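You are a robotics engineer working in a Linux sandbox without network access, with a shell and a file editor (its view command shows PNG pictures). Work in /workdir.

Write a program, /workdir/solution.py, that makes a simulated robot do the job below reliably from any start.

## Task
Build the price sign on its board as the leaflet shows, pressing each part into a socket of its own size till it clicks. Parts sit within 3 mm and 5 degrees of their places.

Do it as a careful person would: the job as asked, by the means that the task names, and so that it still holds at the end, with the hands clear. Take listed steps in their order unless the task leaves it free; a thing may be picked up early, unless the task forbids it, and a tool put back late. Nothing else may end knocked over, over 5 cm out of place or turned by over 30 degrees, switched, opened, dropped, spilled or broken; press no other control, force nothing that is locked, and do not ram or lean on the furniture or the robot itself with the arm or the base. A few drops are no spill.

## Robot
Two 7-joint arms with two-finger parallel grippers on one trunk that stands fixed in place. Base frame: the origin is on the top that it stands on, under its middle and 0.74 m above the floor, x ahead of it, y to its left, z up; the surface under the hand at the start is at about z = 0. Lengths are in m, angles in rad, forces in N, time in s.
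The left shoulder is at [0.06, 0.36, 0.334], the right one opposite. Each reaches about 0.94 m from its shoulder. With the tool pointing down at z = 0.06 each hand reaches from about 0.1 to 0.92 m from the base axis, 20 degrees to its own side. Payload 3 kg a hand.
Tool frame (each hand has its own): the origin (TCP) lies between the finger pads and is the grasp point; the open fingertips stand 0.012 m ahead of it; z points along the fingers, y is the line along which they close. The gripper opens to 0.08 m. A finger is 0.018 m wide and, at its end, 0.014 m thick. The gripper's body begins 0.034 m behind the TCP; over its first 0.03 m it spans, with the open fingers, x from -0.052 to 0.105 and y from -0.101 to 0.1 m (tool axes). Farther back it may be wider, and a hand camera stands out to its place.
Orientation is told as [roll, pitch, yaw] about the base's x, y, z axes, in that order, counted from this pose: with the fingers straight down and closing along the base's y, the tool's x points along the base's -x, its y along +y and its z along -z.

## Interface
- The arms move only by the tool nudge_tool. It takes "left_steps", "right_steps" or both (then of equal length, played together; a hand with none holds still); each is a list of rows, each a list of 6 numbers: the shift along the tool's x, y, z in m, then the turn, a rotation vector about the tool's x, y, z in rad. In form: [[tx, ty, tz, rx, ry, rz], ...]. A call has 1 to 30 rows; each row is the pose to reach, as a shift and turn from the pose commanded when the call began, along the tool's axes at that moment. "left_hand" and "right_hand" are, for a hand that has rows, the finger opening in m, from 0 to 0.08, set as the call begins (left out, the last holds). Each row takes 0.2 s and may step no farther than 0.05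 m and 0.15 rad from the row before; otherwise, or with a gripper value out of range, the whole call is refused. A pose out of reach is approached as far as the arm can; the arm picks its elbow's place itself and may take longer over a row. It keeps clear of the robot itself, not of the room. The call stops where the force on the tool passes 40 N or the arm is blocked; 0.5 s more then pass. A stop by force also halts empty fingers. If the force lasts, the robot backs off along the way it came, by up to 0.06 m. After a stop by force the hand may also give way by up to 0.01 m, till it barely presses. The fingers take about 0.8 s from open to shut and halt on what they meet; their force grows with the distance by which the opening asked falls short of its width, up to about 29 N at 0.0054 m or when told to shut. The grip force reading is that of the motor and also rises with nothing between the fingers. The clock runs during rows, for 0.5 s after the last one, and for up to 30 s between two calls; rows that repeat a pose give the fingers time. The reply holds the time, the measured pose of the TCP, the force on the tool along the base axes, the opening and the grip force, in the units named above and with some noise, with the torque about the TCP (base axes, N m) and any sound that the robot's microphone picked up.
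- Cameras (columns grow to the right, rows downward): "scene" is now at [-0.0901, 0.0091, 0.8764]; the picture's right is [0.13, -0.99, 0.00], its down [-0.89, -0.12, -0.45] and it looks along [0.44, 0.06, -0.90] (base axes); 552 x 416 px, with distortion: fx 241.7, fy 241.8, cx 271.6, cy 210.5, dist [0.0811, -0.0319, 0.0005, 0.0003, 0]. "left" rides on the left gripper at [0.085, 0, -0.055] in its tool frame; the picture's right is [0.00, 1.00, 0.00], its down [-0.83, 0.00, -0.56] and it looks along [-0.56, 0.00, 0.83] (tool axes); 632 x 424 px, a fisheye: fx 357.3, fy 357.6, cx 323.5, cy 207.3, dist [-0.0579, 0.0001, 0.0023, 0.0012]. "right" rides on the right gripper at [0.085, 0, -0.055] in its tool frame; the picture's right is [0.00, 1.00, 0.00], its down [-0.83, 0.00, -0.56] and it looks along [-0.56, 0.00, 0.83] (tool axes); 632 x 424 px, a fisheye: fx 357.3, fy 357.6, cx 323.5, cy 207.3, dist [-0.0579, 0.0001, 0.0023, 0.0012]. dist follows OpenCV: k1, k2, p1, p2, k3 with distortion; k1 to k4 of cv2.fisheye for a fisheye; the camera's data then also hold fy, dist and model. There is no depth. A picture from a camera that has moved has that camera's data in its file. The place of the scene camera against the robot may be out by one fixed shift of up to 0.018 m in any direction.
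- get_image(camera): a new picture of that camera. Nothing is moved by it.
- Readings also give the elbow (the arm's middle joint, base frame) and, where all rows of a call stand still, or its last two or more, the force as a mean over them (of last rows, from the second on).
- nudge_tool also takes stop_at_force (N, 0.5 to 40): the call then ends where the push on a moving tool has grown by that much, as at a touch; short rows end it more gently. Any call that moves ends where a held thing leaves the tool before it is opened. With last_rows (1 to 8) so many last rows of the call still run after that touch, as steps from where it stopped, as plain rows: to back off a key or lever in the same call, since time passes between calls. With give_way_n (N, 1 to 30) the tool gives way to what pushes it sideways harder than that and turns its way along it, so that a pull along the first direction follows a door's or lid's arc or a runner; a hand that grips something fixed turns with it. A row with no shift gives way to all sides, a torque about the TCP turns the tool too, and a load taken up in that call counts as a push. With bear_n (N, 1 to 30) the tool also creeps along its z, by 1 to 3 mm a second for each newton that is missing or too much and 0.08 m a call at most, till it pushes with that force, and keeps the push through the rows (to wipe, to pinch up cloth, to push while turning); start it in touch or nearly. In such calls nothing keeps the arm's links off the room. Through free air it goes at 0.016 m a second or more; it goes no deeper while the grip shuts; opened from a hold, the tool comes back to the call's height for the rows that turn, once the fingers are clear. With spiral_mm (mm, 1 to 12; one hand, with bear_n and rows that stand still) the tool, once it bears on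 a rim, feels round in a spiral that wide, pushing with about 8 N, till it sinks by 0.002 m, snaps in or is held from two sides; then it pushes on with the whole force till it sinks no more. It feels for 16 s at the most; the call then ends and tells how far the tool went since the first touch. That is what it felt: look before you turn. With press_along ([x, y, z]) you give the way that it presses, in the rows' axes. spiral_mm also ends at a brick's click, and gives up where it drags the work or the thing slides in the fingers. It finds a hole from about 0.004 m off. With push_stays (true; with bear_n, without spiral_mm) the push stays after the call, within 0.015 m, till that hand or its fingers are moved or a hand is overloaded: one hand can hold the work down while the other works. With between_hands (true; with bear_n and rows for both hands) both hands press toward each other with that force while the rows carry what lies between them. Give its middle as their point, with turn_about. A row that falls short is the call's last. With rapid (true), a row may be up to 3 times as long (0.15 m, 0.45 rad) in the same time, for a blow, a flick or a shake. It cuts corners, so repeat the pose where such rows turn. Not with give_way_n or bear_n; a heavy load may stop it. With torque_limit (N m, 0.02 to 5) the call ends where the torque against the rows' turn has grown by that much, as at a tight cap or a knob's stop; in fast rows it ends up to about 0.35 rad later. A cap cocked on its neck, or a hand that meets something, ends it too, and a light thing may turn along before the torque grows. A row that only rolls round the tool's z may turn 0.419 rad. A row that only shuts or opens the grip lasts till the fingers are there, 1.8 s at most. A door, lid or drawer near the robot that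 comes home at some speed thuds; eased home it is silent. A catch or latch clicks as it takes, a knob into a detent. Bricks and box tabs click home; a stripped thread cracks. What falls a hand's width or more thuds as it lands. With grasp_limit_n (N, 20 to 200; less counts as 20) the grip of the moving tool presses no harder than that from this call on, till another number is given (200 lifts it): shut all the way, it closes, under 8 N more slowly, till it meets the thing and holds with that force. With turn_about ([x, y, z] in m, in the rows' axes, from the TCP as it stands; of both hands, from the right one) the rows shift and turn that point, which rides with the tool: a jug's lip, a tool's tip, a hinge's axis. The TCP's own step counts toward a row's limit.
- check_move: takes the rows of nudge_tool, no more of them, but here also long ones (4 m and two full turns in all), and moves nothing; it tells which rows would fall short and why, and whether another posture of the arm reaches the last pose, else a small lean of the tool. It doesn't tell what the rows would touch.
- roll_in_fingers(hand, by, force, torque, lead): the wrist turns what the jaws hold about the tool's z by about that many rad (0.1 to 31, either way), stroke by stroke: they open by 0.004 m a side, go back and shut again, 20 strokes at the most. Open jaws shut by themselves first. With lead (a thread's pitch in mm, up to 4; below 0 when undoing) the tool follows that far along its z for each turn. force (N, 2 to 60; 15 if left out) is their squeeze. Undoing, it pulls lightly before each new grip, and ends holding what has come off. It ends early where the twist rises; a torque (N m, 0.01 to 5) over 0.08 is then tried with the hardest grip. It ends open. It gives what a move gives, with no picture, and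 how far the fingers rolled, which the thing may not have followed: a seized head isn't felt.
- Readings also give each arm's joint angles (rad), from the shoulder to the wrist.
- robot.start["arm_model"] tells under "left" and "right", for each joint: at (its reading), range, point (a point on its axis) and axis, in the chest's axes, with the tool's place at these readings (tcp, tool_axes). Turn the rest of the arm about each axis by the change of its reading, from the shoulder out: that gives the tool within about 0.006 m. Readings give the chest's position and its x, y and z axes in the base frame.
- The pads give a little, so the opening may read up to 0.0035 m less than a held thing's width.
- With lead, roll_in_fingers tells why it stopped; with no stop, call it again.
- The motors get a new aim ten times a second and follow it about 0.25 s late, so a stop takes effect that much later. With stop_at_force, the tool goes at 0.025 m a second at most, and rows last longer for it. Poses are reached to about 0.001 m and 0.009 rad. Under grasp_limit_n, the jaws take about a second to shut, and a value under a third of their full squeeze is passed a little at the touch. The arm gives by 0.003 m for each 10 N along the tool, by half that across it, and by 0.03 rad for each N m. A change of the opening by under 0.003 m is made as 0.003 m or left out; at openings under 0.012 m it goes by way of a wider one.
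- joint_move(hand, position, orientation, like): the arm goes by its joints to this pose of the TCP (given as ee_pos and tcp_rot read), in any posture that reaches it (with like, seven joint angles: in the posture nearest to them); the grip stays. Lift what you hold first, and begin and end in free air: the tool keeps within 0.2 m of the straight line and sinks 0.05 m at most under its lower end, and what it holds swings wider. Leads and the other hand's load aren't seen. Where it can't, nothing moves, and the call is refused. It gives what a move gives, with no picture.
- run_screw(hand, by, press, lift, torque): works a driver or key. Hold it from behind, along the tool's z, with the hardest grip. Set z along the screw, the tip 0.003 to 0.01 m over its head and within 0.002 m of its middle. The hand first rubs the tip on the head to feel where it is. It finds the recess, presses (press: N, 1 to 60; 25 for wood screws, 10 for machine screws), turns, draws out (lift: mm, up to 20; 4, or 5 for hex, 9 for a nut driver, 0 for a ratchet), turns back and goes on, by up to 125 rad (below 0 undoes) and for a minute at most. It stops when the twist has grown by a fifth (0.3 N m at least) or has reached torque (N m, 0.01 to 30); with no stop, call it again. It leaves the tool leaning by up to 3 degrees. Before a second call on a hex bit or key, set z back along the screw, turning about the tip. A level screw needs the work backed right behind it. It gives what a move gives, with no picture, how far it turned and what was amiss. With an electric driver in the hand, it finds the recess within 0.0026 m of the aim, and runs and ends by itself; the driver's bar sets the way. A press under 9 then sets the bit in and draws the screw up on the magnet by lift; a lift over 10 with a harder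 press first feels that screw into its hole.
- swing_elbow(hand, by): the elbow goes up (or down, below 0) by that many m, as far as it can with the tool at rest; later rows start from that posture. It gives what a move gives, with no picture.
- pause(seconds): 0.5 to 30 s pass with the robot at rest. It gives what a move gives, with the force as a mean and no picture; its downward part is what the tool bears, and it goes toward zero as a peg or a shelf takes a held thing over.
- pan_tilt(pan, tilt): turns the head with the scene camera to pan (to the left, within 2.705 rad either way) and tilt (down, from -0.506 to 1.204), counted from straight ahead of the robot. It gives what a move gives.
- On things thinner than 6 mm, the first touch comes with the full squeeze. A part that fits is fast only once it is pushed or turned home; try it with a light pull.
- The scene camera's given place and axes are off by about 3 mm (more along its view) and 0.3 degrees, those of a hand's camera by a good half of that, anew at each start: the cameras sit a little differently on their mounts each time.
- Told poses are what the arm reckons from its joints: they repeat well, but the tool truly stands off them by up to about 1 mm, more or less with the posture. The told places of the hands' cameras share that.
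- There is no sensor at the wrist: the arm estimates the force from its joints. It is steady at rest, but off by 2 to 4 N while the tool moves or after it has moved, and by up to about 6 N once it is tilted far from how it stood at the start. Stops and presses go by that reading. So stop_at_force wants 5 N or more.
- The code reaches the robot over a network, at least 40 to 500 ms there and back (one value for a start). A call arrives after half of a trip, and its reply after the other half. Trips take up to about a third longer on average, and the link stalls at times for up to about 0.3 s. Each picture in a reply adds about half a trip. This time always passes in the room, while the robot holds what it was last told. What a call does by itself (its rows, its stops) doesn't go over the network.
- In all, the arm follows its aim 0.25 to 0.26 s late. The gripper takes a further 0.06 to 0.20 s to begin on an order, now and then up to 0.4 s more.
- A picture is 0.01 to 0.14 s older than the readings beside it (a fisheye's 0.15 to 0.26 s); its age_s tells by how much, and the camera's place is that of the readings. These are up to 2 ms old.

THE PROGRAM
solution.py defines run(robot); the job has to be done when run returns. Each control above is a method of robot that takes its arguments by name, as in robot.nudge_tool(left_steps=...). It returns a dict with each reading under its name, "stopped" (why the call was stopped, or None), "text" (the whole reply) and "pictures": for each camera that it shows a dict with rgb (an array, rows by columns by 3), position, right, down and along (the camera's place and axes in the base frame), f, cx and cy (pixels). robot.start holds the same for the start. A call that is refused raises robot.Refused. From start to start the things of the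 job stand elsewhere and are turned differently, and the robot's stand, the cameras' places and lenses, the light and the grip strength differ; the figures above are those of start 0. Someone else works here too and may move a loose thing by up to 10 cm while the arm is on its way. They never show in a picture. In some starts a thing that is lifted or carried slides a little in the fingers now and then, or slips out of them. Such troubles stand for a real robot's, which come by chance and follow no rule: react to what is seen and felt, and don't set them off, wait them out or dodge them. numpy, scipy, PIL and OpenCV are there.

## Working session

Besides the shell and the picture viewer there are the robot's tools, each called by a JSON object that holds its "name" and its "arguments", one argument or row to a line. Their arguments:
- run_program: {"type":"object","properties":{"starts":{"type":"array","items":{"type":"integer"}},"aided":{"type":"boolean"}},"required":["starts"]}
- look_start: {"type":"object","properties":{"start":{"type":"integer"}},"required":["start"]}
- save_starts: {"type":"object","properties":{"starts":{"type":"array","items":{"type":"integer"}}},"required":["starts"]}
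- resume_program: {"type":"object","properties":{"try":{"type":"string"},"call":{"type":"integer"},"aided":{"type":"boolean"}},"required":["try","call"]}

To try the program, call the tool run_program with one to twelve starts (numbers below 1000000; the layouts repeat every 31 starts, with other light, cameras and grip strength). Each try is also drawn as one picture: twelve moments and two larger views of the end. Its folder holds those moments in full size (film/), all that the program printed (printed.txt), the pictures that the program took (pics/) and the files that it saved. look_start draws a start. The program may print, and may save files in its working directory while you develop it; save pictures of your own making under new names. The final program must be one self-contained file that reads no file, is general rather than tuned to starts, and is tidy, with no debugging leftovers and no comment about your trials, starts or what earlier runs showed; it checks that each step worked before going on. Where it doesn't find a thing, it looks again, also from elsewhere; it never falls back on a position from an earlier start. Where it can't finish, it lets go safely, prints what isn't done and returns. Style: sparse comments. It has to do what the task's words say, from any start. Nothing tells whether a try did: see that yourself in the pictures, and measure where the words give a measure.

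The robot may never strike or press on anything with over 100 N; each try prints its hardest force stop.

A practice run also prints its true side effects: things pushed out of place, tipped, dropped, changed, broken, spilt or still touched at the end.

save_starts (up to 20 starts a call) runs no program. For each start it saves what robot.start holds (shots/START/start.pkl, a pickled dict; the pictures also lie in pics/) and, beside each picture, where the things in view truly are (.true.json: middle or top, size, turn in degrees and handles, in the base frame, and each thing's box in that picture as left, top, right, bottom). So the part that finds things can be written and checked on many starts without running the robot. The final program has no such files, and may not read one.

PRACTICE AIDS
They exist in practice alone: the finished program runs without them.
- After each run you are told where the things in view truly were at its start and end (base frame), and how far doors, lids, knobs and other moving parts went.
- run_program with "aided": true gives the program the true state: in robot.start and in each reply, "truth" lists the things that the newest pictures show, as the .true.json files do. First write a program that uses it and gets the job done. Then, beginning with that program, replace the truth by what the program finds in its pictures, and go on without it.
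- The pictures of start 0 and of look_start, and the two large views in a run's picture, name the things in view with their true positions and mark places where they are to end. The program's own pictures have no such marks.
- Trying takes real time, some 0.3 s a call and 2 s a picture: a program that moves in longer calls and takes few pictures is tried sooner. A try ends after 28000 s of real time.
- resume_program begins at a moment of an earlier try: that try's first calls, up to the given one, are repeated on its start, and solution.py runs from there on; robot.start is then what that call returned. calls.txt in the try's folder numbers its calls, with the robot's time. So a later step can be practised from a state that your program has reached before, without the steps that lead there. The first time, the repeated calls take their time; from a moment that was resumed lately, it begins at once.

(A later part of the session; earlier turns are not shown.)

View /workdir/runs/017_start4/film.png

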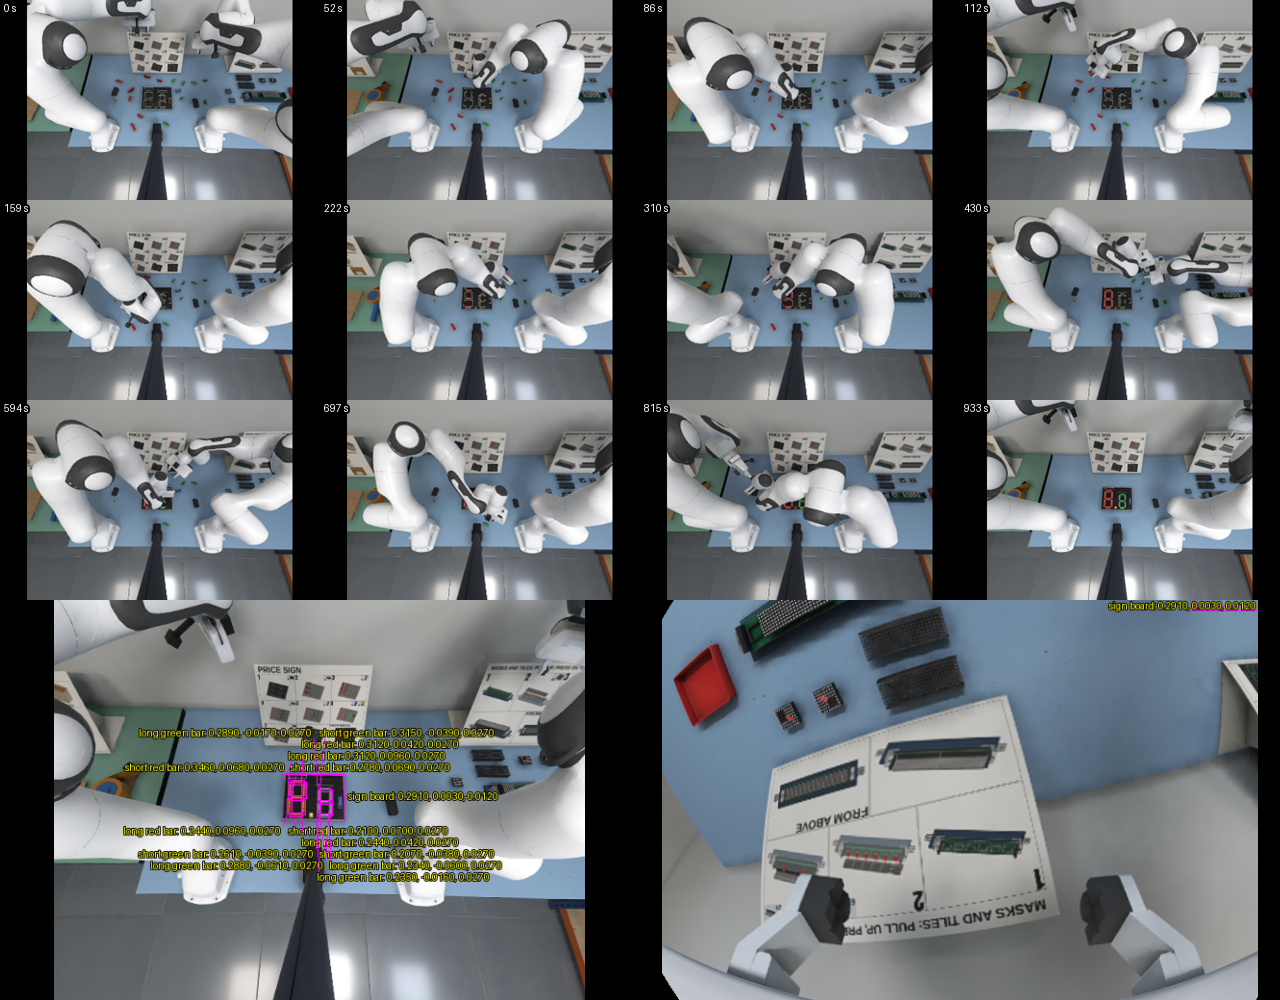

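```bash
cd /workdir && du -sh runs/017* && df -h . | tail -1 && cut -c1-260 runs/017_start4/log.txt | sed -n 1,130p
```

```text
156M	runs/017_start28
148M	runs/017_start4
151M	runs/017_start6
/dev/vda        252G  2.2G   79G   3% /
1 [1] nudge_tool {'left_steps': '3 rows to [  0.    0.  -57.3   0.    0.    0. ]'} -> t=1.2 p=[634.4 116.4 380.4] q=[-0.27  0.21 -0.15 -1.68  0.03  1.88 -0.42] F=[-0.8, -0.5, -0.8] w=0.0799 g=0.1 
2 [2] nudge_tool {'right_steps': '2 rows to [ -0.07   0.   -37.4    0.     0.     0.  ]'} -> t=2.3 p=[ 439.5 -283.8  380.5] q=[ 0.08 -0.54  0.1  -2.47  0.05  1.94  0.15] F=[-0.6, -1.8, -0.7] w=0.0799 g=0.1 
3 [5] joint_move {'hand': 'left', 'position': [0.1894, 0.4088, 0.3267], 'like': [0.08, -0.97, 0.09, -2.84, 0.14, 1.27, 0.11], 'orientation': [0.0, 0.5972, 0.0]} -> t=5.3 p=[189.5 408.9 326.4] q=[ 0.08 -0.97  0.09 -2.84  0.14  1.27  0.11] F=[0.6, -0.7, 1.8] w=0
4 [8] get_image {'camera': 'left'} ->  
5 [11] joint_move {'hand': 'left', 'position': [0.4894, 0.4088, 0.3267], 'like': [-0.71, 0.06, 0.81, -2.0, 0.02, 1.44, 0.11], 'orientation': [0.0, 0.5972, 0.0]} -> t=8.3 p=[489.5 408.8 326.4] q=[-0.65  0.06  0.75 -2.    0.02  1.44  0.11] F=[-0.4, -0.5, 0.3] w=
6 [13] get_image {'camera': 'left'} ->  
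7 [15] joint_move {'hand': 'left', 'position': [0.4894, 0.1288, 0.3267], 'like': [-1.0, 0.21, 0.65, -1.83, -0.31, 1.42, -0.28], 'orientation': [0.0, 0.5972, 0.0]} -> t=10.4 p=[488.5 128.1 326.5] q=[-0.95  0.2   0.59 -1.83 -0.29  1.43 -0.29] F=[0.3, 0.5, 1.0] w
8 [17] get_image {'camera': 'left'} ->  
9 [20] joint_move {'hand': 'left', 'position': [0.1894, 0.1288, 0.3267], 'like': [-0.76, -0.64, 0.01, -2.68, -0.39, 1.58, -0.66], 'orientation': [-0.0, 0.5972, -0.0]} -> t=13.2 p=[189.  129.3 326.4] q=[-0.74 -0.64 -0.01 -2.68 -0.4   1.58 -0.65] F=[1.0, -0.5, -
10 [22] get_image {'camera': 'left'} ->  
11 [24] joint_move {'hand': 'left', 'position': [0.4204, 0.2869, 0.3883], 'like': [-0.2, -0.6, 0.0, -2.5, 0.0, 1.9, -0.65], 'orientation': [0.0, 0.0, 0.451]} -> t=15.3 p=[420.2 286.8 388.2] q=[-0.19 -0.6  -0.01 -2.5  -0.01  1.9  -0.65] F=[0.1, -0.8, 0.1] w=0.0
12 [26] joint_move {'hand': 'right', 'position': [0.1894, -0.1512, 0.3267], 'like': [0.52, -0.7, 0.16, -2.7, 0.44, 1.5, 0.53], 'orientation': [0.0, 0.5972, 0.0]} -> t=17.0 p=[ 189.1 -151.   327.1] q=[ 0.51 -0.7   0.17 -2.7   0.44  1.5   0.53] F=[0.3, -2.0, -0.
13 [29] get_image {'camera': 'right'} ->  
14 [32] joint_move {'hand': 'right', 'position': [0.4894, -0.1512, 0.3267], 'like': [0.25, 0.15, 0.12, -1.87, 0.19, 1.45, 0.34], 'orientation': [-0.0, 0.5972, -0.0]} -> t=19.9 p=[ 489.4 -151.1  326.9] q=[ 0.33  0.15  0.03 -1.87  0.2   1.45  0.33] F=[-2.0, -0.3
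15 [33] get_image {'camera': 'right'} ->  
16 [35] joint_move {'hand': 'right', 'position': [0.4894, -0.4312, 0.3267], 'like': [-0.28, 0.05, 0.16, -1.99, -0.08, 1.44, -0.11], 'orientation': [0.0, 0.5972, 0.0]} -> t=22.1 p=[ 488.5 -432.1  326.8] q=[-0.24  0.04  0.11 -1.99 -0.08  1.45 -0.11] F=[-1.1, -1.
17 [38] get_image {'camera': 'right'} ->  
18 [40] joint_move {'hand': 'right', 'position': [0.2723, -0.4312, 0.3199], 'like': [-0.22, -0.42, 0.04, -2.55, -0.13, 1.3, -0.17], 'orientation': [-0.0, 0.8472, -0.0]} -> t=24.3 p=[ 271.7 -430.5  320.5] q=[-0.24 -0.43  0.06 -2.56 -0.13  1.3  -0.18] F=[0.4, -2
19 [42] get_image {'camera': 'right'} ->  
   # find_board (8.2s) True [  293.75     3.3     24.       0.      -0.   -1575.26]
   # note (0.7s) long red bar/0 [ 66.3  170.6    6.95] -148 s=0.58; yellow dot/0 [264.95 337.25   6.98] -119 s=0.53; visor/0 [348.8  337.11   5.29] -12 s=0.91 | loose 3 strays 2
   # note (1.1s) short red bar/0 [286.11 213.34   6.96] -6 s=0.73; long red bar/0 [368.57 217.78   6.97] -47 s=0.59; long red bar/0 [445.32 320.78   6.97] -107 s=0.83; yellow dot/0 [265.18 337.34   6.99] -122 s=0.39; visor/0 [348.82 337.06   5.36] -12 s=0.80 |
   # note (1.4s) short red bar/0 [286.91 213.18   6.94] -6 s=0.85; long red bar/1 [368.89 213.8    8.97] 133 s=0.81; long red bar/0 [445.27 320.03   7.  ] -107 s=0.80; short red bar/0 [458.04 -18.5    6.99] 72 s=0.82; long red bar/0 [496.21  88.71   6.98] 71 s
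   # note (1.1s) long red bar/0 [ 66.64 170.88   7.  ] -148 s=0.83; short red bar/0 [146.66 126.37   6.99] 61 s=0.77; short red bar/0 [286.8  213.87   6.95] -7 s=0.71; long red bar/0 [364.14 214.12   6.91] 133 s=0.80; long green bar/0 [ 87.8  -65.37   5.93] -1
   # note (0.8s) long green bar/0 [ 87.95 -64.61   6.  ] -122 s=0.86; short green bar/0 [ 291.84 -191.89    5.99] -24 s=0.84; blue driver/1 [ 359.86 -167.66    9.95] 104 s=0.72; visor/0 [ 255.29 -300.99    5.29] 5 s=0.92 | loose 14 strays 3
   # note (1.5s) short red bar/0 [458.59 -17.2    6.97] 72 s=0.87; long red bar/0 [496.9   90.41   6.97] 70 s=0.85; short green bar/0 [ 292.51 -192.19    5.99] -24 s=0.78; long green bar/0 [ 436.13 -213.82    5.92] 148 s=0.86; long green bar/0 [ 438.03 -305.03
   # note (0.9s) short green bar/0 [ 264.62 -375.58    5.94] 6 s=0.80; long green bar/0 [ 435.73 -215.02    5.95] 147 s=0.87; long green bar/0 [ 437.14 -306.44    6.  ] -108 s=0.87; short green bar/0 [ 463.1  -399.      5.98] 98 s=0.87; visor/0 [ 255.24 -302.6
   # note (0.5s) short green bar/0 [ 265.52 -374.4     5.96] 5 s=0.87; visor/0 [ 256.1  -301.18    5.46] 6 s=0.95 | loose 18 strays 4
   # survey (21.3s) [(True, array([ 0.86,  0.95, -1.43, -0.02,  0.03,  0.02])), (True, array([ 0.8 ,  0.97, -0.17, -0.02,  0.14,  0.21]))] leaflet [536.     8.78   0.     0.     0.     0.  ] [3, 4, 3, 4, 1, 1, 2]
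   # seating_grips (0.1s) left [0.29]
   # seating_grips (0.1s) right [0.32]
   # choose (0.1s) ==== right cost 0.43 short red bar/0 [458.59 -17.2    6.97] 72 s=0.87 spot None
20 [80] joint_move {'hand': 'right', 'position': [0.4458, -0.013, 0.069], 'like': [0.63, 0.4, 0.09, -2.32, -0.09, 2.72, 1.11], 'orientation': [-0.0, 0.0, -0.3178]} -> t=45.4 p=[445.4 -12.7  69. ] q=[ 0.63  0.4   0.09 -2.32 -0.09  2.72  1.11] F=[0.1, -2.2, 1.0]
21 [82] nudge_tool {'right_steps': '3 rows to [0. 0. 0. 0. 0. 0.]', 'right_hand': 0.058} -> t=46.8 p=[445.5 -12.8  69.1] q=[ 0.63  0.4   0.09 -2.32 -0.09  2.72  1.11] F=[0.1, -2.3, 0.9] w=0.058 g=0.1 
22 [84] get_image {'camera': 'right'} ->  
   # fit_board (0.1s) 0.99 n=100 [0.35 1.55 0.52 1.3  1.25 0.85]
   # note (0.3s) short red bar/0 [460.65 -17.57   6.59] 72 s=0.75 | loose 18 strays 4
23 [86] nudge_tool {'right_steps': '2 rows to [-2.39  0.25 25.51 -2.    0.    1.04]'} -> t=48.4 p=[448.5 -13.6  43. ] q=[ 0.63  0.47  0.08 -2.3  -0.1   2.77  1.12] F=[-0.6, -1.2, 1.3] w=0.058 g=0.1 
24 [88] nudge_tool {'right_steps': '2 rows to [ 0.65  0.09 29.41 -2.   -2.    1.04]', 'stop_at_force': 12} -> t=50.1 p=[447.4 -13.3  14.1] q=[ 0.65  0.55  0.07 -2.28 -0.11  2.82  1.13] F=[0.2, -2.3, 1.1] w=0.058 g=0.1 
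25 [90] nudge_tool {'right_steps': '5 rows to [0. 0. 0. 0. 0. 0.]', 'right_hand': 0.0} -> t=52.2 p=[447.6 -13.2  14.4] q=[ 0.65  0.55  0.07 -2.28 -0.11  2.84  1.13] F=[0.8, -1.1, -0.2] w=0.0331 g=34.2 
26 [93] nudge_tool {'right_steps': '3 rows to [ -0.38   0.31 -54.19   7.     2.     0.04]'} -> t=53.5 p=[447.9 -12.8  68.2] q=[ 0.63  0.41  0.09 -2.31 -0.09  2.72  1.11] F=[0.3, -0.8, -0.2] w=0.0331 g=33.7 
   # meetings (0.3s) 4.398987349274217
27 [95] joint_move {'hand': 'right', 'position': [0.5098, 0.0022, 0.107], 'like': [0.54, 0.4, 0.11, -2.25, -0.37, 2.85, 0.89], 'orientation': [0.0606, -0.2148, 0.0911]} -> t=55.0 p=[510.2   1.6 106.8] q=[ 0.55  0.4   0.1  -2.25 -0.37  2.85  0.9 ] F=[-0.6, -1.0
28 [99] joint_move {'hand': 'right', 'position': [0.36, 0.1921, 0.1277], 'like': [0.19, 0.73, 0.7, -2.14, -1.05, 3.23, 0.15], 'orientation': [0.0, -0.6708, 1.5708]} -> t=57.5 p=[359.4 192.2 127.7] q=[ 0.2   0.72  0.69 -2.15 -1.02  3.24  0.13] F=[-1.3, -2.5, 0.
29 [102] nudge_tool {'left_steps': '3 rows to [0. 0. 0. 0. 0. 0.]', 'left_hand': 0.024} -> t=59.4 p=[420.4 286.9 388. ] q=[-0.19 -0.6  -0.01 -2.5  -0.01  1.9  -0.65] F=[-0.7, -0.2, -0.1] w=0.0241 g=0.0 
30 [106] joint_move {'hand': 'left', 'position': [0.3801, 0.2677, 0.1602], 'like': [-0.24, -0.17, 0.16, -2.78, -0.65, 2.26, 0.47], 'orientation': [-0.5218, 0.219, -0.1017]} -> t=61.8 p=[379.9 267.2 160.2] q=[-0.25 -0.17  0.18 -2.78 -0.65  2.26  0.47] F=[-1.0, 
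31 [109] joint_move {'hand': 'left', 'position': [0.3596, 0.2463, 0.1616], 'like': [-0.19, -0.22, 0.2, -2.91, -1.21, 2.2, 1.01], 'orientation': [-0.9008, 0.0016, -0.0036]} -> t=63.4 p=[359.5 247.  161.2] q=[-0.19 -0.21  0.21 -2.91 -1.21  2.2   1.01] F=[-2.6, -
32 [111] get_image {'camera': 'left'} ->  
   # locate (0.0s) 0.91 n=113 [  0.97   0.4   -2.11   1.13 -16.    -8.06]
33 [113] nudge_tool {'left_steps': '1 rows to [ 0.18 -0.85 22.65  1.93 19.76  9.03]'} -> t=64.4 p=[359.1 228.2 148.3] q=[-0.23 -0.15  0.17 -2.89 -1.28  2.21  1.05] F=[-3.1, -2.4, 0.8] w=0.0241 g=0.0 
34 [115] nudge_tool {'left_steps': '1 rows to [-0.33  0.63 17.89  3.03 -6.85  0.78]', 'stop_at_force': 12} -> t=65.7 p=[359.6 214.2 136.7] q=[-0.27 -0.1   0.15 -2.88 -1.38  2.24  1.1 ] F=[-3.4, -1.3, 1.4] w=0.0241 g=0.0 
35 [119] nudge_tool {'left_steps': '5 rows to [0. 0. 0. 0. 0. 0.]', 'left_hand': 0.0} -> t=67.9 p=[359.8 214.4 136.6] q=[-0.27 -0.1   0.15 -2.88 -1.38  2.23  1.11] F=[-3.0, -2.5, 1.2] w=0.013 g=34.1 
36 [121] nudge_tool {'right_steps': '3 rows to [0. 0. 0. 0. 0. 0.]', 'right_hand': 0.046} -> t=69.3 p=[360.  191.8 127.8] q=[ 0.2   0.72  0.69 -2.15 -1.02  3.23  0.12] F=[-1.1, -1.7, 2.2] w=0.0461 g=0.0 
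37 [123] nudge_tool {'left_steps': '2 rows to [  0.   0. -40.   0.   0.   0.]'} -> t=70.3 p=[359.6 246.4 161.1] q=[-0.19 -0.2   0.21 -2.9  -1.2   2.18  1.02] F=[-3.2, -2.7, 1.2] w=0.013 g=33.9 
38 [124] get_image {'camera': 'left'} ->  
   # locate (0.0s) 0.89 n=75 [ 0.57  0.04  0.12 -1.86 -6.03 -1.99]
39 [129] joint_move {'hand': 'right', 'position': [0.5539, -0.1757, 0.2192], 'like': [-0.27, 0.01, 0.61, -2.49, -0.46, 2.8, 0.14], 'orientation': [-0.2351, -0.2797, 0.6489]} -> t=72.9 p=[ 553.9 -176.5  219.1] q=[-0.25  0.01  0.59 -2.49 -0.45  2.81  0.13] F=[-0
40 [132] joint_move {'hand': 'right', 'position': [0.3281, -0.7775, 0.407], 'like': [-1.0, -0.2, 0.0, -2.1, 0.0, 1.9, 0.12], 'orientation': [-0.0, 0.0, -1.124]} -> t=75.7 p=[ 328.6 -777.7  406.2] q=[-0.97 -0.2  -0.02 -2.1  -0.01  1.91  0.13] F=[-1.0, -0.7, 0.3
41 [137] joint_move {'hand': 'left', 'position': [0.3481, 0.0686, 0.0839], 'like': [-1.21, 0.17, 0.37, -2.69, -0.22, 2.84, 0.95], 'orientation': [-0.0019, -0.006, -1.5733]} -> t=78.1 p=[348.4  68.2  83.6] q=[-1.17  0.17  0.34 -2.69 -0.19  2.84  0.92] F=[-0.1, 
42 [138] get_image {'camera': 'left'} ->  
   # fit_board (0.2s) 0.92 n=623 [ 0.22  0.47  0.11 -4.47  2.22 -0.26]
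   # locate (0.0s) 0.97 n=72 [ 0.18 -0.09  0.41 -1.85  7.39 -0.06]
43 [140] nudge_tool {'left_steps': '1 rows to [-0.1   0.12 20.12  3.7   3.38  2.45]'} -> t=79.4 p=[348.3  68.6  63.8] q=[-1.12  0.24  0.28 -2.67 -0.28  2.88  1.  ] F=[0.1, -0.9, 0.1] w=0.013 g=33.6 
44 [142] nudge_tool {'left_steps': '1 rows to [-0.49  0.36 15.32 -5.31  4.34 -4.57]', 'stop_at_force': 12} -> t=80.6 p=[348.2  68.2  48.5] q=[-1.1   0.29  0.23 -2.66 -0.33  2.93  1.02] F=[0.4, 0.0, 0.3] w=0.013 g=33.8 
45 [143] get_image {'camera': 'left'} ->  
   # fit_board (0.2s) 0.90 n=484 [ 0.07  0.15  0.06 -2.71  1.34 -1.36]
   # locate (0.0s) 0.96 n=72 [ 0.29 -0.    0.2   0.09  0.69 -0.46]
46 [145] nudge_tool {'left_steps': '1 rows to [-0.59  0.56  2.73  3.61  4.07  5.36]'} -> t=81.8 p=[349.5  67.2  45.8] q=[-1.1   0.3   0.24 -2.65 -0.32  2.93  1.02] F=[0.0, -0.5, -0.2] w=0.013 g=34.1 
47 [151] nudge_tool {'left_steps': '3 rows to [0. 0. 0. 0. 0. 0.]', 'bear_n': 25, 'press_along': [-0.006999942833473391, -4.336808689942018e-19, 0.9999755001000414], 'spiral_mm': 3} -> t=85.7 p=[348.7  68.   38.4] q=[-1.09  0.33  0.22 -2.64 -0.33  2.93  1.01] 
   # push (0.0s) True
48 [153] nudge_tool {'left_steps': '3 rows to [0. 0. 0. 0. 0. 0.]', 'left_hand': 0.02} -> t=87.1 p=[348.7  68.   38.3] q=[-1.09  0.33  0.22 -2.64 -0.33  2.93  1.01] F=[-0.7, -0.6, 0.0] w=0.0202 g=0.0 
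49 [154] nudge_tool {'left_steps': '2 rows to [  0.63  -0.22 -45.     0.     0.     0.  ]'} -> t=88.1 p=[348.3  68.4  83.3] q=[-1.18  0.17  0.35 -2.68 -0.17  2.82  0.89] F=[0.4, -1.1, -1.6] w=0.0202 g=0.0 
50 [155] get_image {'camera': 'left'} ->  
   # fit_board (0.2s) 0.91 n=650 [-0.49 -0.17 -0.08 -2.54  1.56  2.61]
   # proud (0.2s) -0.28
   # mount (2.5s) ok
   # seating_grips (0.1s) left [0.48]
   # seating_grips (0.0s) right [0.34]
   # choose (0.1s) ==== right cost 1.29 short red bar/0 [286.91 213.18   6.94] -6 s=0.85 spot None
51 [159] joint_move {'hand': 'left', 'position': [0.5462, 0.2614, 0.407], 'like': [-0.2, -0.2, 0.0, -2.1, 0.0, 1.9, 0.89], 'orientation': [-0.0, 0.0, -1.092]} -> t=91.3 p=[546.3 261.7 407.7] q=[-0.21 -0.2   0.01 -2.1   0.    1.9   0.89] F=[0.3, -0.4, -0.6] w=0
52 [162] joint_move {'hand': 'right', 'position': [0.6333, -0.4715, 0.3416], 'like': [-0.36, 0.07, 0.29, -2.01, -0.53, 2.09, -1.1], 'orientation': [-0.1735, 0.413, 1.2579]} -> t=94.8 p=[ 632.9 -472.2  342. ] q=[-0.45  0.07  0.38 -2.01 -0.54  2.08 -1.1 ] F=[0.6
53 [164] joint_move {'hand': 'right', 'position': [0.5689, 0.0716, 0.2862], 'like': [0.25, 0.34, 0.6, -1.91, -1.06, 2.27, -2.33], 'orientation': [0.5443, 0.3929, -2.3581]} -> t=96.1 p=[ 655.8 -397.1  333.5] q=[-0.27  0.11  0.34 -1.99 -0.61  2.11 -1.3 ] F=[-3.2
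54 [166] joint_move {'hand': 'right', 'position': [0.5091, 0.0203, 0.2863], 'like': [0.1, 0.13, 0.66, -2.1, -0.41, 2.31, -2.07], 'orientation': [0.0455, 0.2582, 3.0923]} -> t=98.1 p=[508.2  20.5 285.9] q=[ 0.05  0.14  0.71 -2.1  -0.42  2.31 -2.06] F=[1.2, -0.2
55 [169] joint_move {'hand': 'right', 'position': [0.2883, 0.2266, 0.0689], 'like': [0.79, 0.68, 0.42, -1.88, -0.43, 2.47, -3.13], 'orientation': [-0.0, -0.0, -1.6737]} -> t=100.3 p=[287.5 226.5  68.5] q=[ 0.76  0.69  0.46 -1.88 -0.47  2.46 -3.11] F=[0.3, -1.4
56 [170] nudge_tool {'right_steps': '3 rows to [0. 0. 0. 0. 0. 0.]', 'right_hand': 0.058} -> t=102.0 p=[287.7 226.3  68.6] q=[ 0.76  0.69  0.46 -1.88 -0.47  2.46 -3.1 ] F=[0.3, -1.5, 0.8] w=0.058 g=0.1  stops so far: 1, the hardest at 40 N
57 [172] get_image {'camera': 'right'} ->  
   # note (0.5s) short red bar/0 [289.13 213.96   6.27] -6 s=0.63; long red bar/0 [367.69 214.43   6.82] 133 s=0.91 | loose 17 strays 4
58 [174] nudge_tool {'right_steps': '2 rows to [ 1.44  2.69 25.33  2.    2.    0.63]'} -> t=103.7 p=[290.7 226.9  43.4] q=[ 0.78  0.75  0.43 -1.86 -0.5   2.5  -3.09] F=[-0.8, -1.5, 1.7] w=0.058 g=0.1  stops so far: 1, the hardest at 40 N
59 [176] nudge_tool {'right_steps': '2 rows to [ 0.53 -0.24 30.13  2.    2.    0.63]', 'stop_at_force': 12} -> t=105.5 p=[290.5 227.8  13.8] q=[ 0.79  0.81  0.41 -1.83 -0.53  2.54 -3.07] F=[-1.0, -0.4, 1.4] w=0.058 g=0.0  stops so far: 1, the hardest at 40 N
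60 [178] nudge_tool {'right_steps': '5 rows to [0. 0. 0. 0. 0. 0.]', 'right_hand': 0.0} -> t=107.5 p=[290.5 227.8  13.5] q=[ 0.79  0.81  0.41 -1.83 -0.53  2.54 -3.07] F=[-0.9, -0.4, 1.3] w=0.0331 g=34.0  stops so far: 1, the hardest at 40 N
61 [180] nudge_tool {'right_steps': '3 rows to [ -0.02   0.12 -54.77  -0.    -7.     0.62]'} -> t=108.7 p=[290.8 227.5  68.7] q=[ 0.74  0.71  0.48 -1.87 -0.48  2.46 -3.11] F=[-0.7, -1.9, -1.2] w=0.0331 g=34.2  stops so far: 1, the hardest at 40 N
   # meetings (0.3s) 4.200896660471711
62 [185] joint_move {'hand': 'right', 'position': [0.4454, 0.1936, 0.1248], 'like': [0.08, 0.94, 0.83, -1.75, 0.56, 2.37, -2.04], 'orientation': [0.0, -1.0208, 2.2708]} -> t=111.8 p=[444.6 193.4 125.3] q=[ 0.07  0.95  0.84 -1.76  0.55  2.38 -2.04] F=[-2.7, -2.
63 [188] nudge_tool {'left_steps': '3 rows to [0. 0. 0. 0. 0. 0.]', 'left_hand': 0.024} -> t=113.0 p=[546.1 260.8 407.4] q=[-0.21 -0.2   0.01 -2.1   0.    1.9   0.89] F=[0.2, -0.5, -1.1] w=0.0241 g=0.1  stops so far: 1, the hardest at 40 N
64 [191] joint_move {'hand': 'left', 'position': [0.4669, 0.3086, 0.1933], 'like': [-0.82, -0.28, 0.62, -2.83, -1.16, 3.04, 0.48], 'orientation': [-0.513, -0.2192, 0.5283]} -> t=115.5 p=[467.1 308.9 193.1] q=[-0.81 -0.27  0.6  -2.83 -1.19  3.03  0.51] F=[-0.6,
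65 [193] joint_move {'hand': 'left', 'position': [0.4194, 0.2233, 0.1759], 'like': [-1.1, -0.27, 0.61, -2.85, -1.47, 3.09, 0.3], 'orientation': [-0.5478, -0.0026, 0.6969]} -> t=116.7 p=[419.2 222.6 175.9] q=[-1.05 -0.26  0.56 -2.85 -1.49  3.07  0.3 ] F=[-0.9, 
66 [195] get_image {'camera': 'left'} ->  
   # locate (0.0s) 0.97 n=114 [ 0.13  0.03 -2.4  -8.06 -8.65 -3.36]
67 [197] nudge_tool {'left_steps': '1 rows to [-0.63 -0.03 22.67 -6.28  4.88  4.21]'} -> t=118.0 p=[427.4 214.7 156.2] q=[-1.09 -0.13  0.59 -2.77 -1.72  3.01  0.52] F=[-1.3, -1.7, -0.1] w=0.0241 g=0.0  stops so far: 1, the hardest at 40 N
68 [200] nudge_tool {'left_steps': '1 rows to [ 0.62 -0.61 17.95 -1.28  2.97 -2.81]', 'stop_at_force': 12} -> t=119.3 p=[433.1 206.7 141.4] q=[-1.09 -0.04  0.59 -2.72 -1.84  2.96  0.62] F=[-1.3, -0.8, 1.3] w=0.0241 g=0.0  stops so far: 1, the hardest at 40 N
69 [202] nudge_tool {'left_steps': '5 rows to [0. 0. 0. 0. 0. 0.]', 'left_hand': 0.0} -> t=121.1 p=[433.  206.8 141.3] q=[-1.09 -0.04  0.59 -2.72 -1.84  2.96  0.62] F=[-1.4, -0.6, 1.3] w=0.013 g=34.3  stops so far: 1, the hardest at 40 N
70 [205] nudge_tool {'right_steps': '3 rows to [0. 0. 0. 0. 0. 0.]', 'right_hand': 0.046} -> t=122.5 p=[444.9 193.1 125. ] q=[ 0.07  0.95  0.84 -1.76  0.55  2.38 -2.04] F=[-4.2, -1.8, 1.5] w=0.0464 g=0.1  stops so far: 1, the hardest at 40 N
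71 [206] nudge_tool {'left_steps': '2 rows to [  0.   0. -40.   0.   0.   0.]'} -> t=123.7 p=[420.1 222.8 175.9] q=[-1.04 -0.27  0.56 -2.86 -1.42  3.07  0.25] F=[-1.4, -1.1, -0.1] w=0.013 g=33.8  stops so far: 1, the hardest at 40 N
72 [208] get_image {'camera': 'left'} ->  
   # locate (0.0s) 0.95 n=74 [  0.21  -0.02   0.66   1.68 -18.55   5.26]
73 [211] joint_move {'hand': 'right', 'position': [0.4378, -0.2094, 0.1516], 'like': [-0.21, 0.24, 0.61, -2.29, -0.18, 1.91, -1.89], 'orientation': [0.5325, -0.1929, 2.3829]} -> t=126.1 p=[ 437.7 -209.9  151.3] q=[-0.19  0.24  0.59 -2.29 -0.18  1.91 -1.9 ] F=[
74 [215] joint_move {'hand': 'right', 'position': [0.3281, -0.7775, 0.407], 'like': [-1.0, -0.2, 0.0, -2.1, 0.0, 1.9, -1.5], 'orientation': [0.0, 0.0, 0.5]} -> t=128.3 p=[ 327.2 -778.3  407.5] q=[-0.96 -0.2  -0.03 -2.1  -0.01  1.9  -1.5 ] F=[-1.0, -0.7, 0.2] w
75 [221] joint_move {'hand': 'left', 'position': [0.2807, 0.0693, 0.0833], 'like': [-1.95, 0.14, 0.92, -2.82, -0.48, 2.89, 1.01], 'orientation': [0.0017, -0.0186, -1.5822]} -> t=131.3 p=[280.8  69.3  82.7] q=[-1.85  0.12  0.83 -2.82 -0.42  2.89  0.96] F=[-0.9,
76 [223] get_image {'camera': 'left'} ->  
   # fit_board (0.2s) 0.95 n=640 [-0.22 -0.24 -0.26 -2.09  1.74  3.43]
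   # locate (0.0s) 0.93 n=70 [ 0.02  0.06  0.09  0.86  0.39 -3.02]
77 [224] nudge_tool {'left_steps': '1 rows to [ 0.43 -0.49 19.57 -4.68 -1.16 -5.27]'} -> t=132.7 p=[280.4  69.6  63.6] q=[-1.71  0.21  0.64 -2.79 -0.66  2.93  1.14] F=[-0.7, -0.3, -0.5] w=0.013 g=34.2  stops so far: 1, the hardest at 40 N
78 [226] nudge_tool {'left_steps': '1 rows to [ 0.06 -0.21 15.47  2.32 -1.14 -5.28]', 'stop_at_force': 12} -> t=133.9 p=[280.   68.6  48.1] q=[-1.59  0.27  0.48 -2.76 -0.83  2.97  1.26] F=[0.4, 0.3, -0.2] w=0.013 g=33.7  stops so far: 1, the hardest at 40 N
79 [229] get_image {'camera': 'left'} ->  
   # fit_board (0.2s) 0.88 n=475 [ 0.47 -0.07 -0.63 -2.12  3.12 -1.14]
   # locate (0.0s) 0.97 n=70 [ 0.49  0.01  0.4   0.29  0.64 -1.92]
80 [231] nudge_tool {'left_steps': '1 rows to [-0.07  0.26  3.16  2.2   6.47  3.99]'} -> t=135.1 p=[280.1  68.5  45.2] q=[-1.63  0.29  0.51 -2.75 -0.85  2.95  1.28] F=[-0.3, 0.3, -0.4] w=0.013 g=34.0  stops so far: 1, the hardest at 40 N
81 [242] nudge_tool {'left_steps': '3 rows to [0. 0. 0. 0. 0. 0.]', 'bear_n': 25, 'press_along': [0.01599931734207142, -0.004999339183012534, 0.9998595043566476], 'spiral_mm': 3} -> t=142.0 p=[279.8  68.9  37.9] q=[-1.57  0.31  0.44 -2.73 -0.9   2.97  1.31] F=
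   # push (0.0s) True
82 [245] nudge_tool {'left_steps': '3 rows to [0. 0. 0. 0. 0. 0.]', 'left_hand': 0.02} -> t=143.4 p=[279.8  68.9  37.9] q=[-1.57  0.31  0.44 -2.73 -0.9   2.97  1.31] F=[-0.5, 0.1, 0.1] w=0.0202 g=0.0  stops so far: 1, the hardest at 40 N
83 [246] nudge_tool {'left_steps': '2 rows to [ -0.72   0.09 -44.99   0.     0.     0.  ]'} -> t=144.6 p=[279.7  69.1  83.3] q=[-1.86  0.12  0.84 -2.82 -0.4   2.9   0.93] F=[0.6, -0.1, -0.1] w=0.0202 g=0.1  stops so far: 1, the hardest at 40 N
84 [248] get_image {'camera': 'left'} ->  
   # fit_board (0.2s) 0.94 n=657 [-0.55 -0.1   0.46 -1.18  0.16  4.85]
   # proud (0.3s) -0.33
   # mount (3.0s) ok
   # seating_grips (0.0s) left [1.15]
   # seating_grips (0.0s) right [0.38]
   # choose (0.0s) ==== left cost 1.56 short red bar/0 [146.66 126.37   6.99] 61 s=0.77 spot None
85 [251] joint_move {'hand': 'left', 'position': [0.3068, 0.1461, 0.1223], 'like': [-1.03, -0.06, -0.06, -2.97, -1.31, 3.31, 1.09], 'orientation': [0.108, -0.3021, -0.8668]} -> t=147.6 p=[307.  146.6 122. ] q=[-1.06 -0.06 -0.03 -2.98 -1.27  3.32  1.06] F=[-0.9
86 [254] joint_move {'hand': 'left', 'position': [0.1348, 0.1329, 0.069], 'like': [-0.72, 0.24, -0.71, -2.72, -2.55, 3.42, 1.65], 'orientation': [0.0, 0.0, -0.5017]} -> t=150.0 p=[135. 133.  69.] q=[-0.64  0.25 -0.81 -2.74 -2.45  3.43  1.53] F=[-0.6, -1.2, -0.
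```

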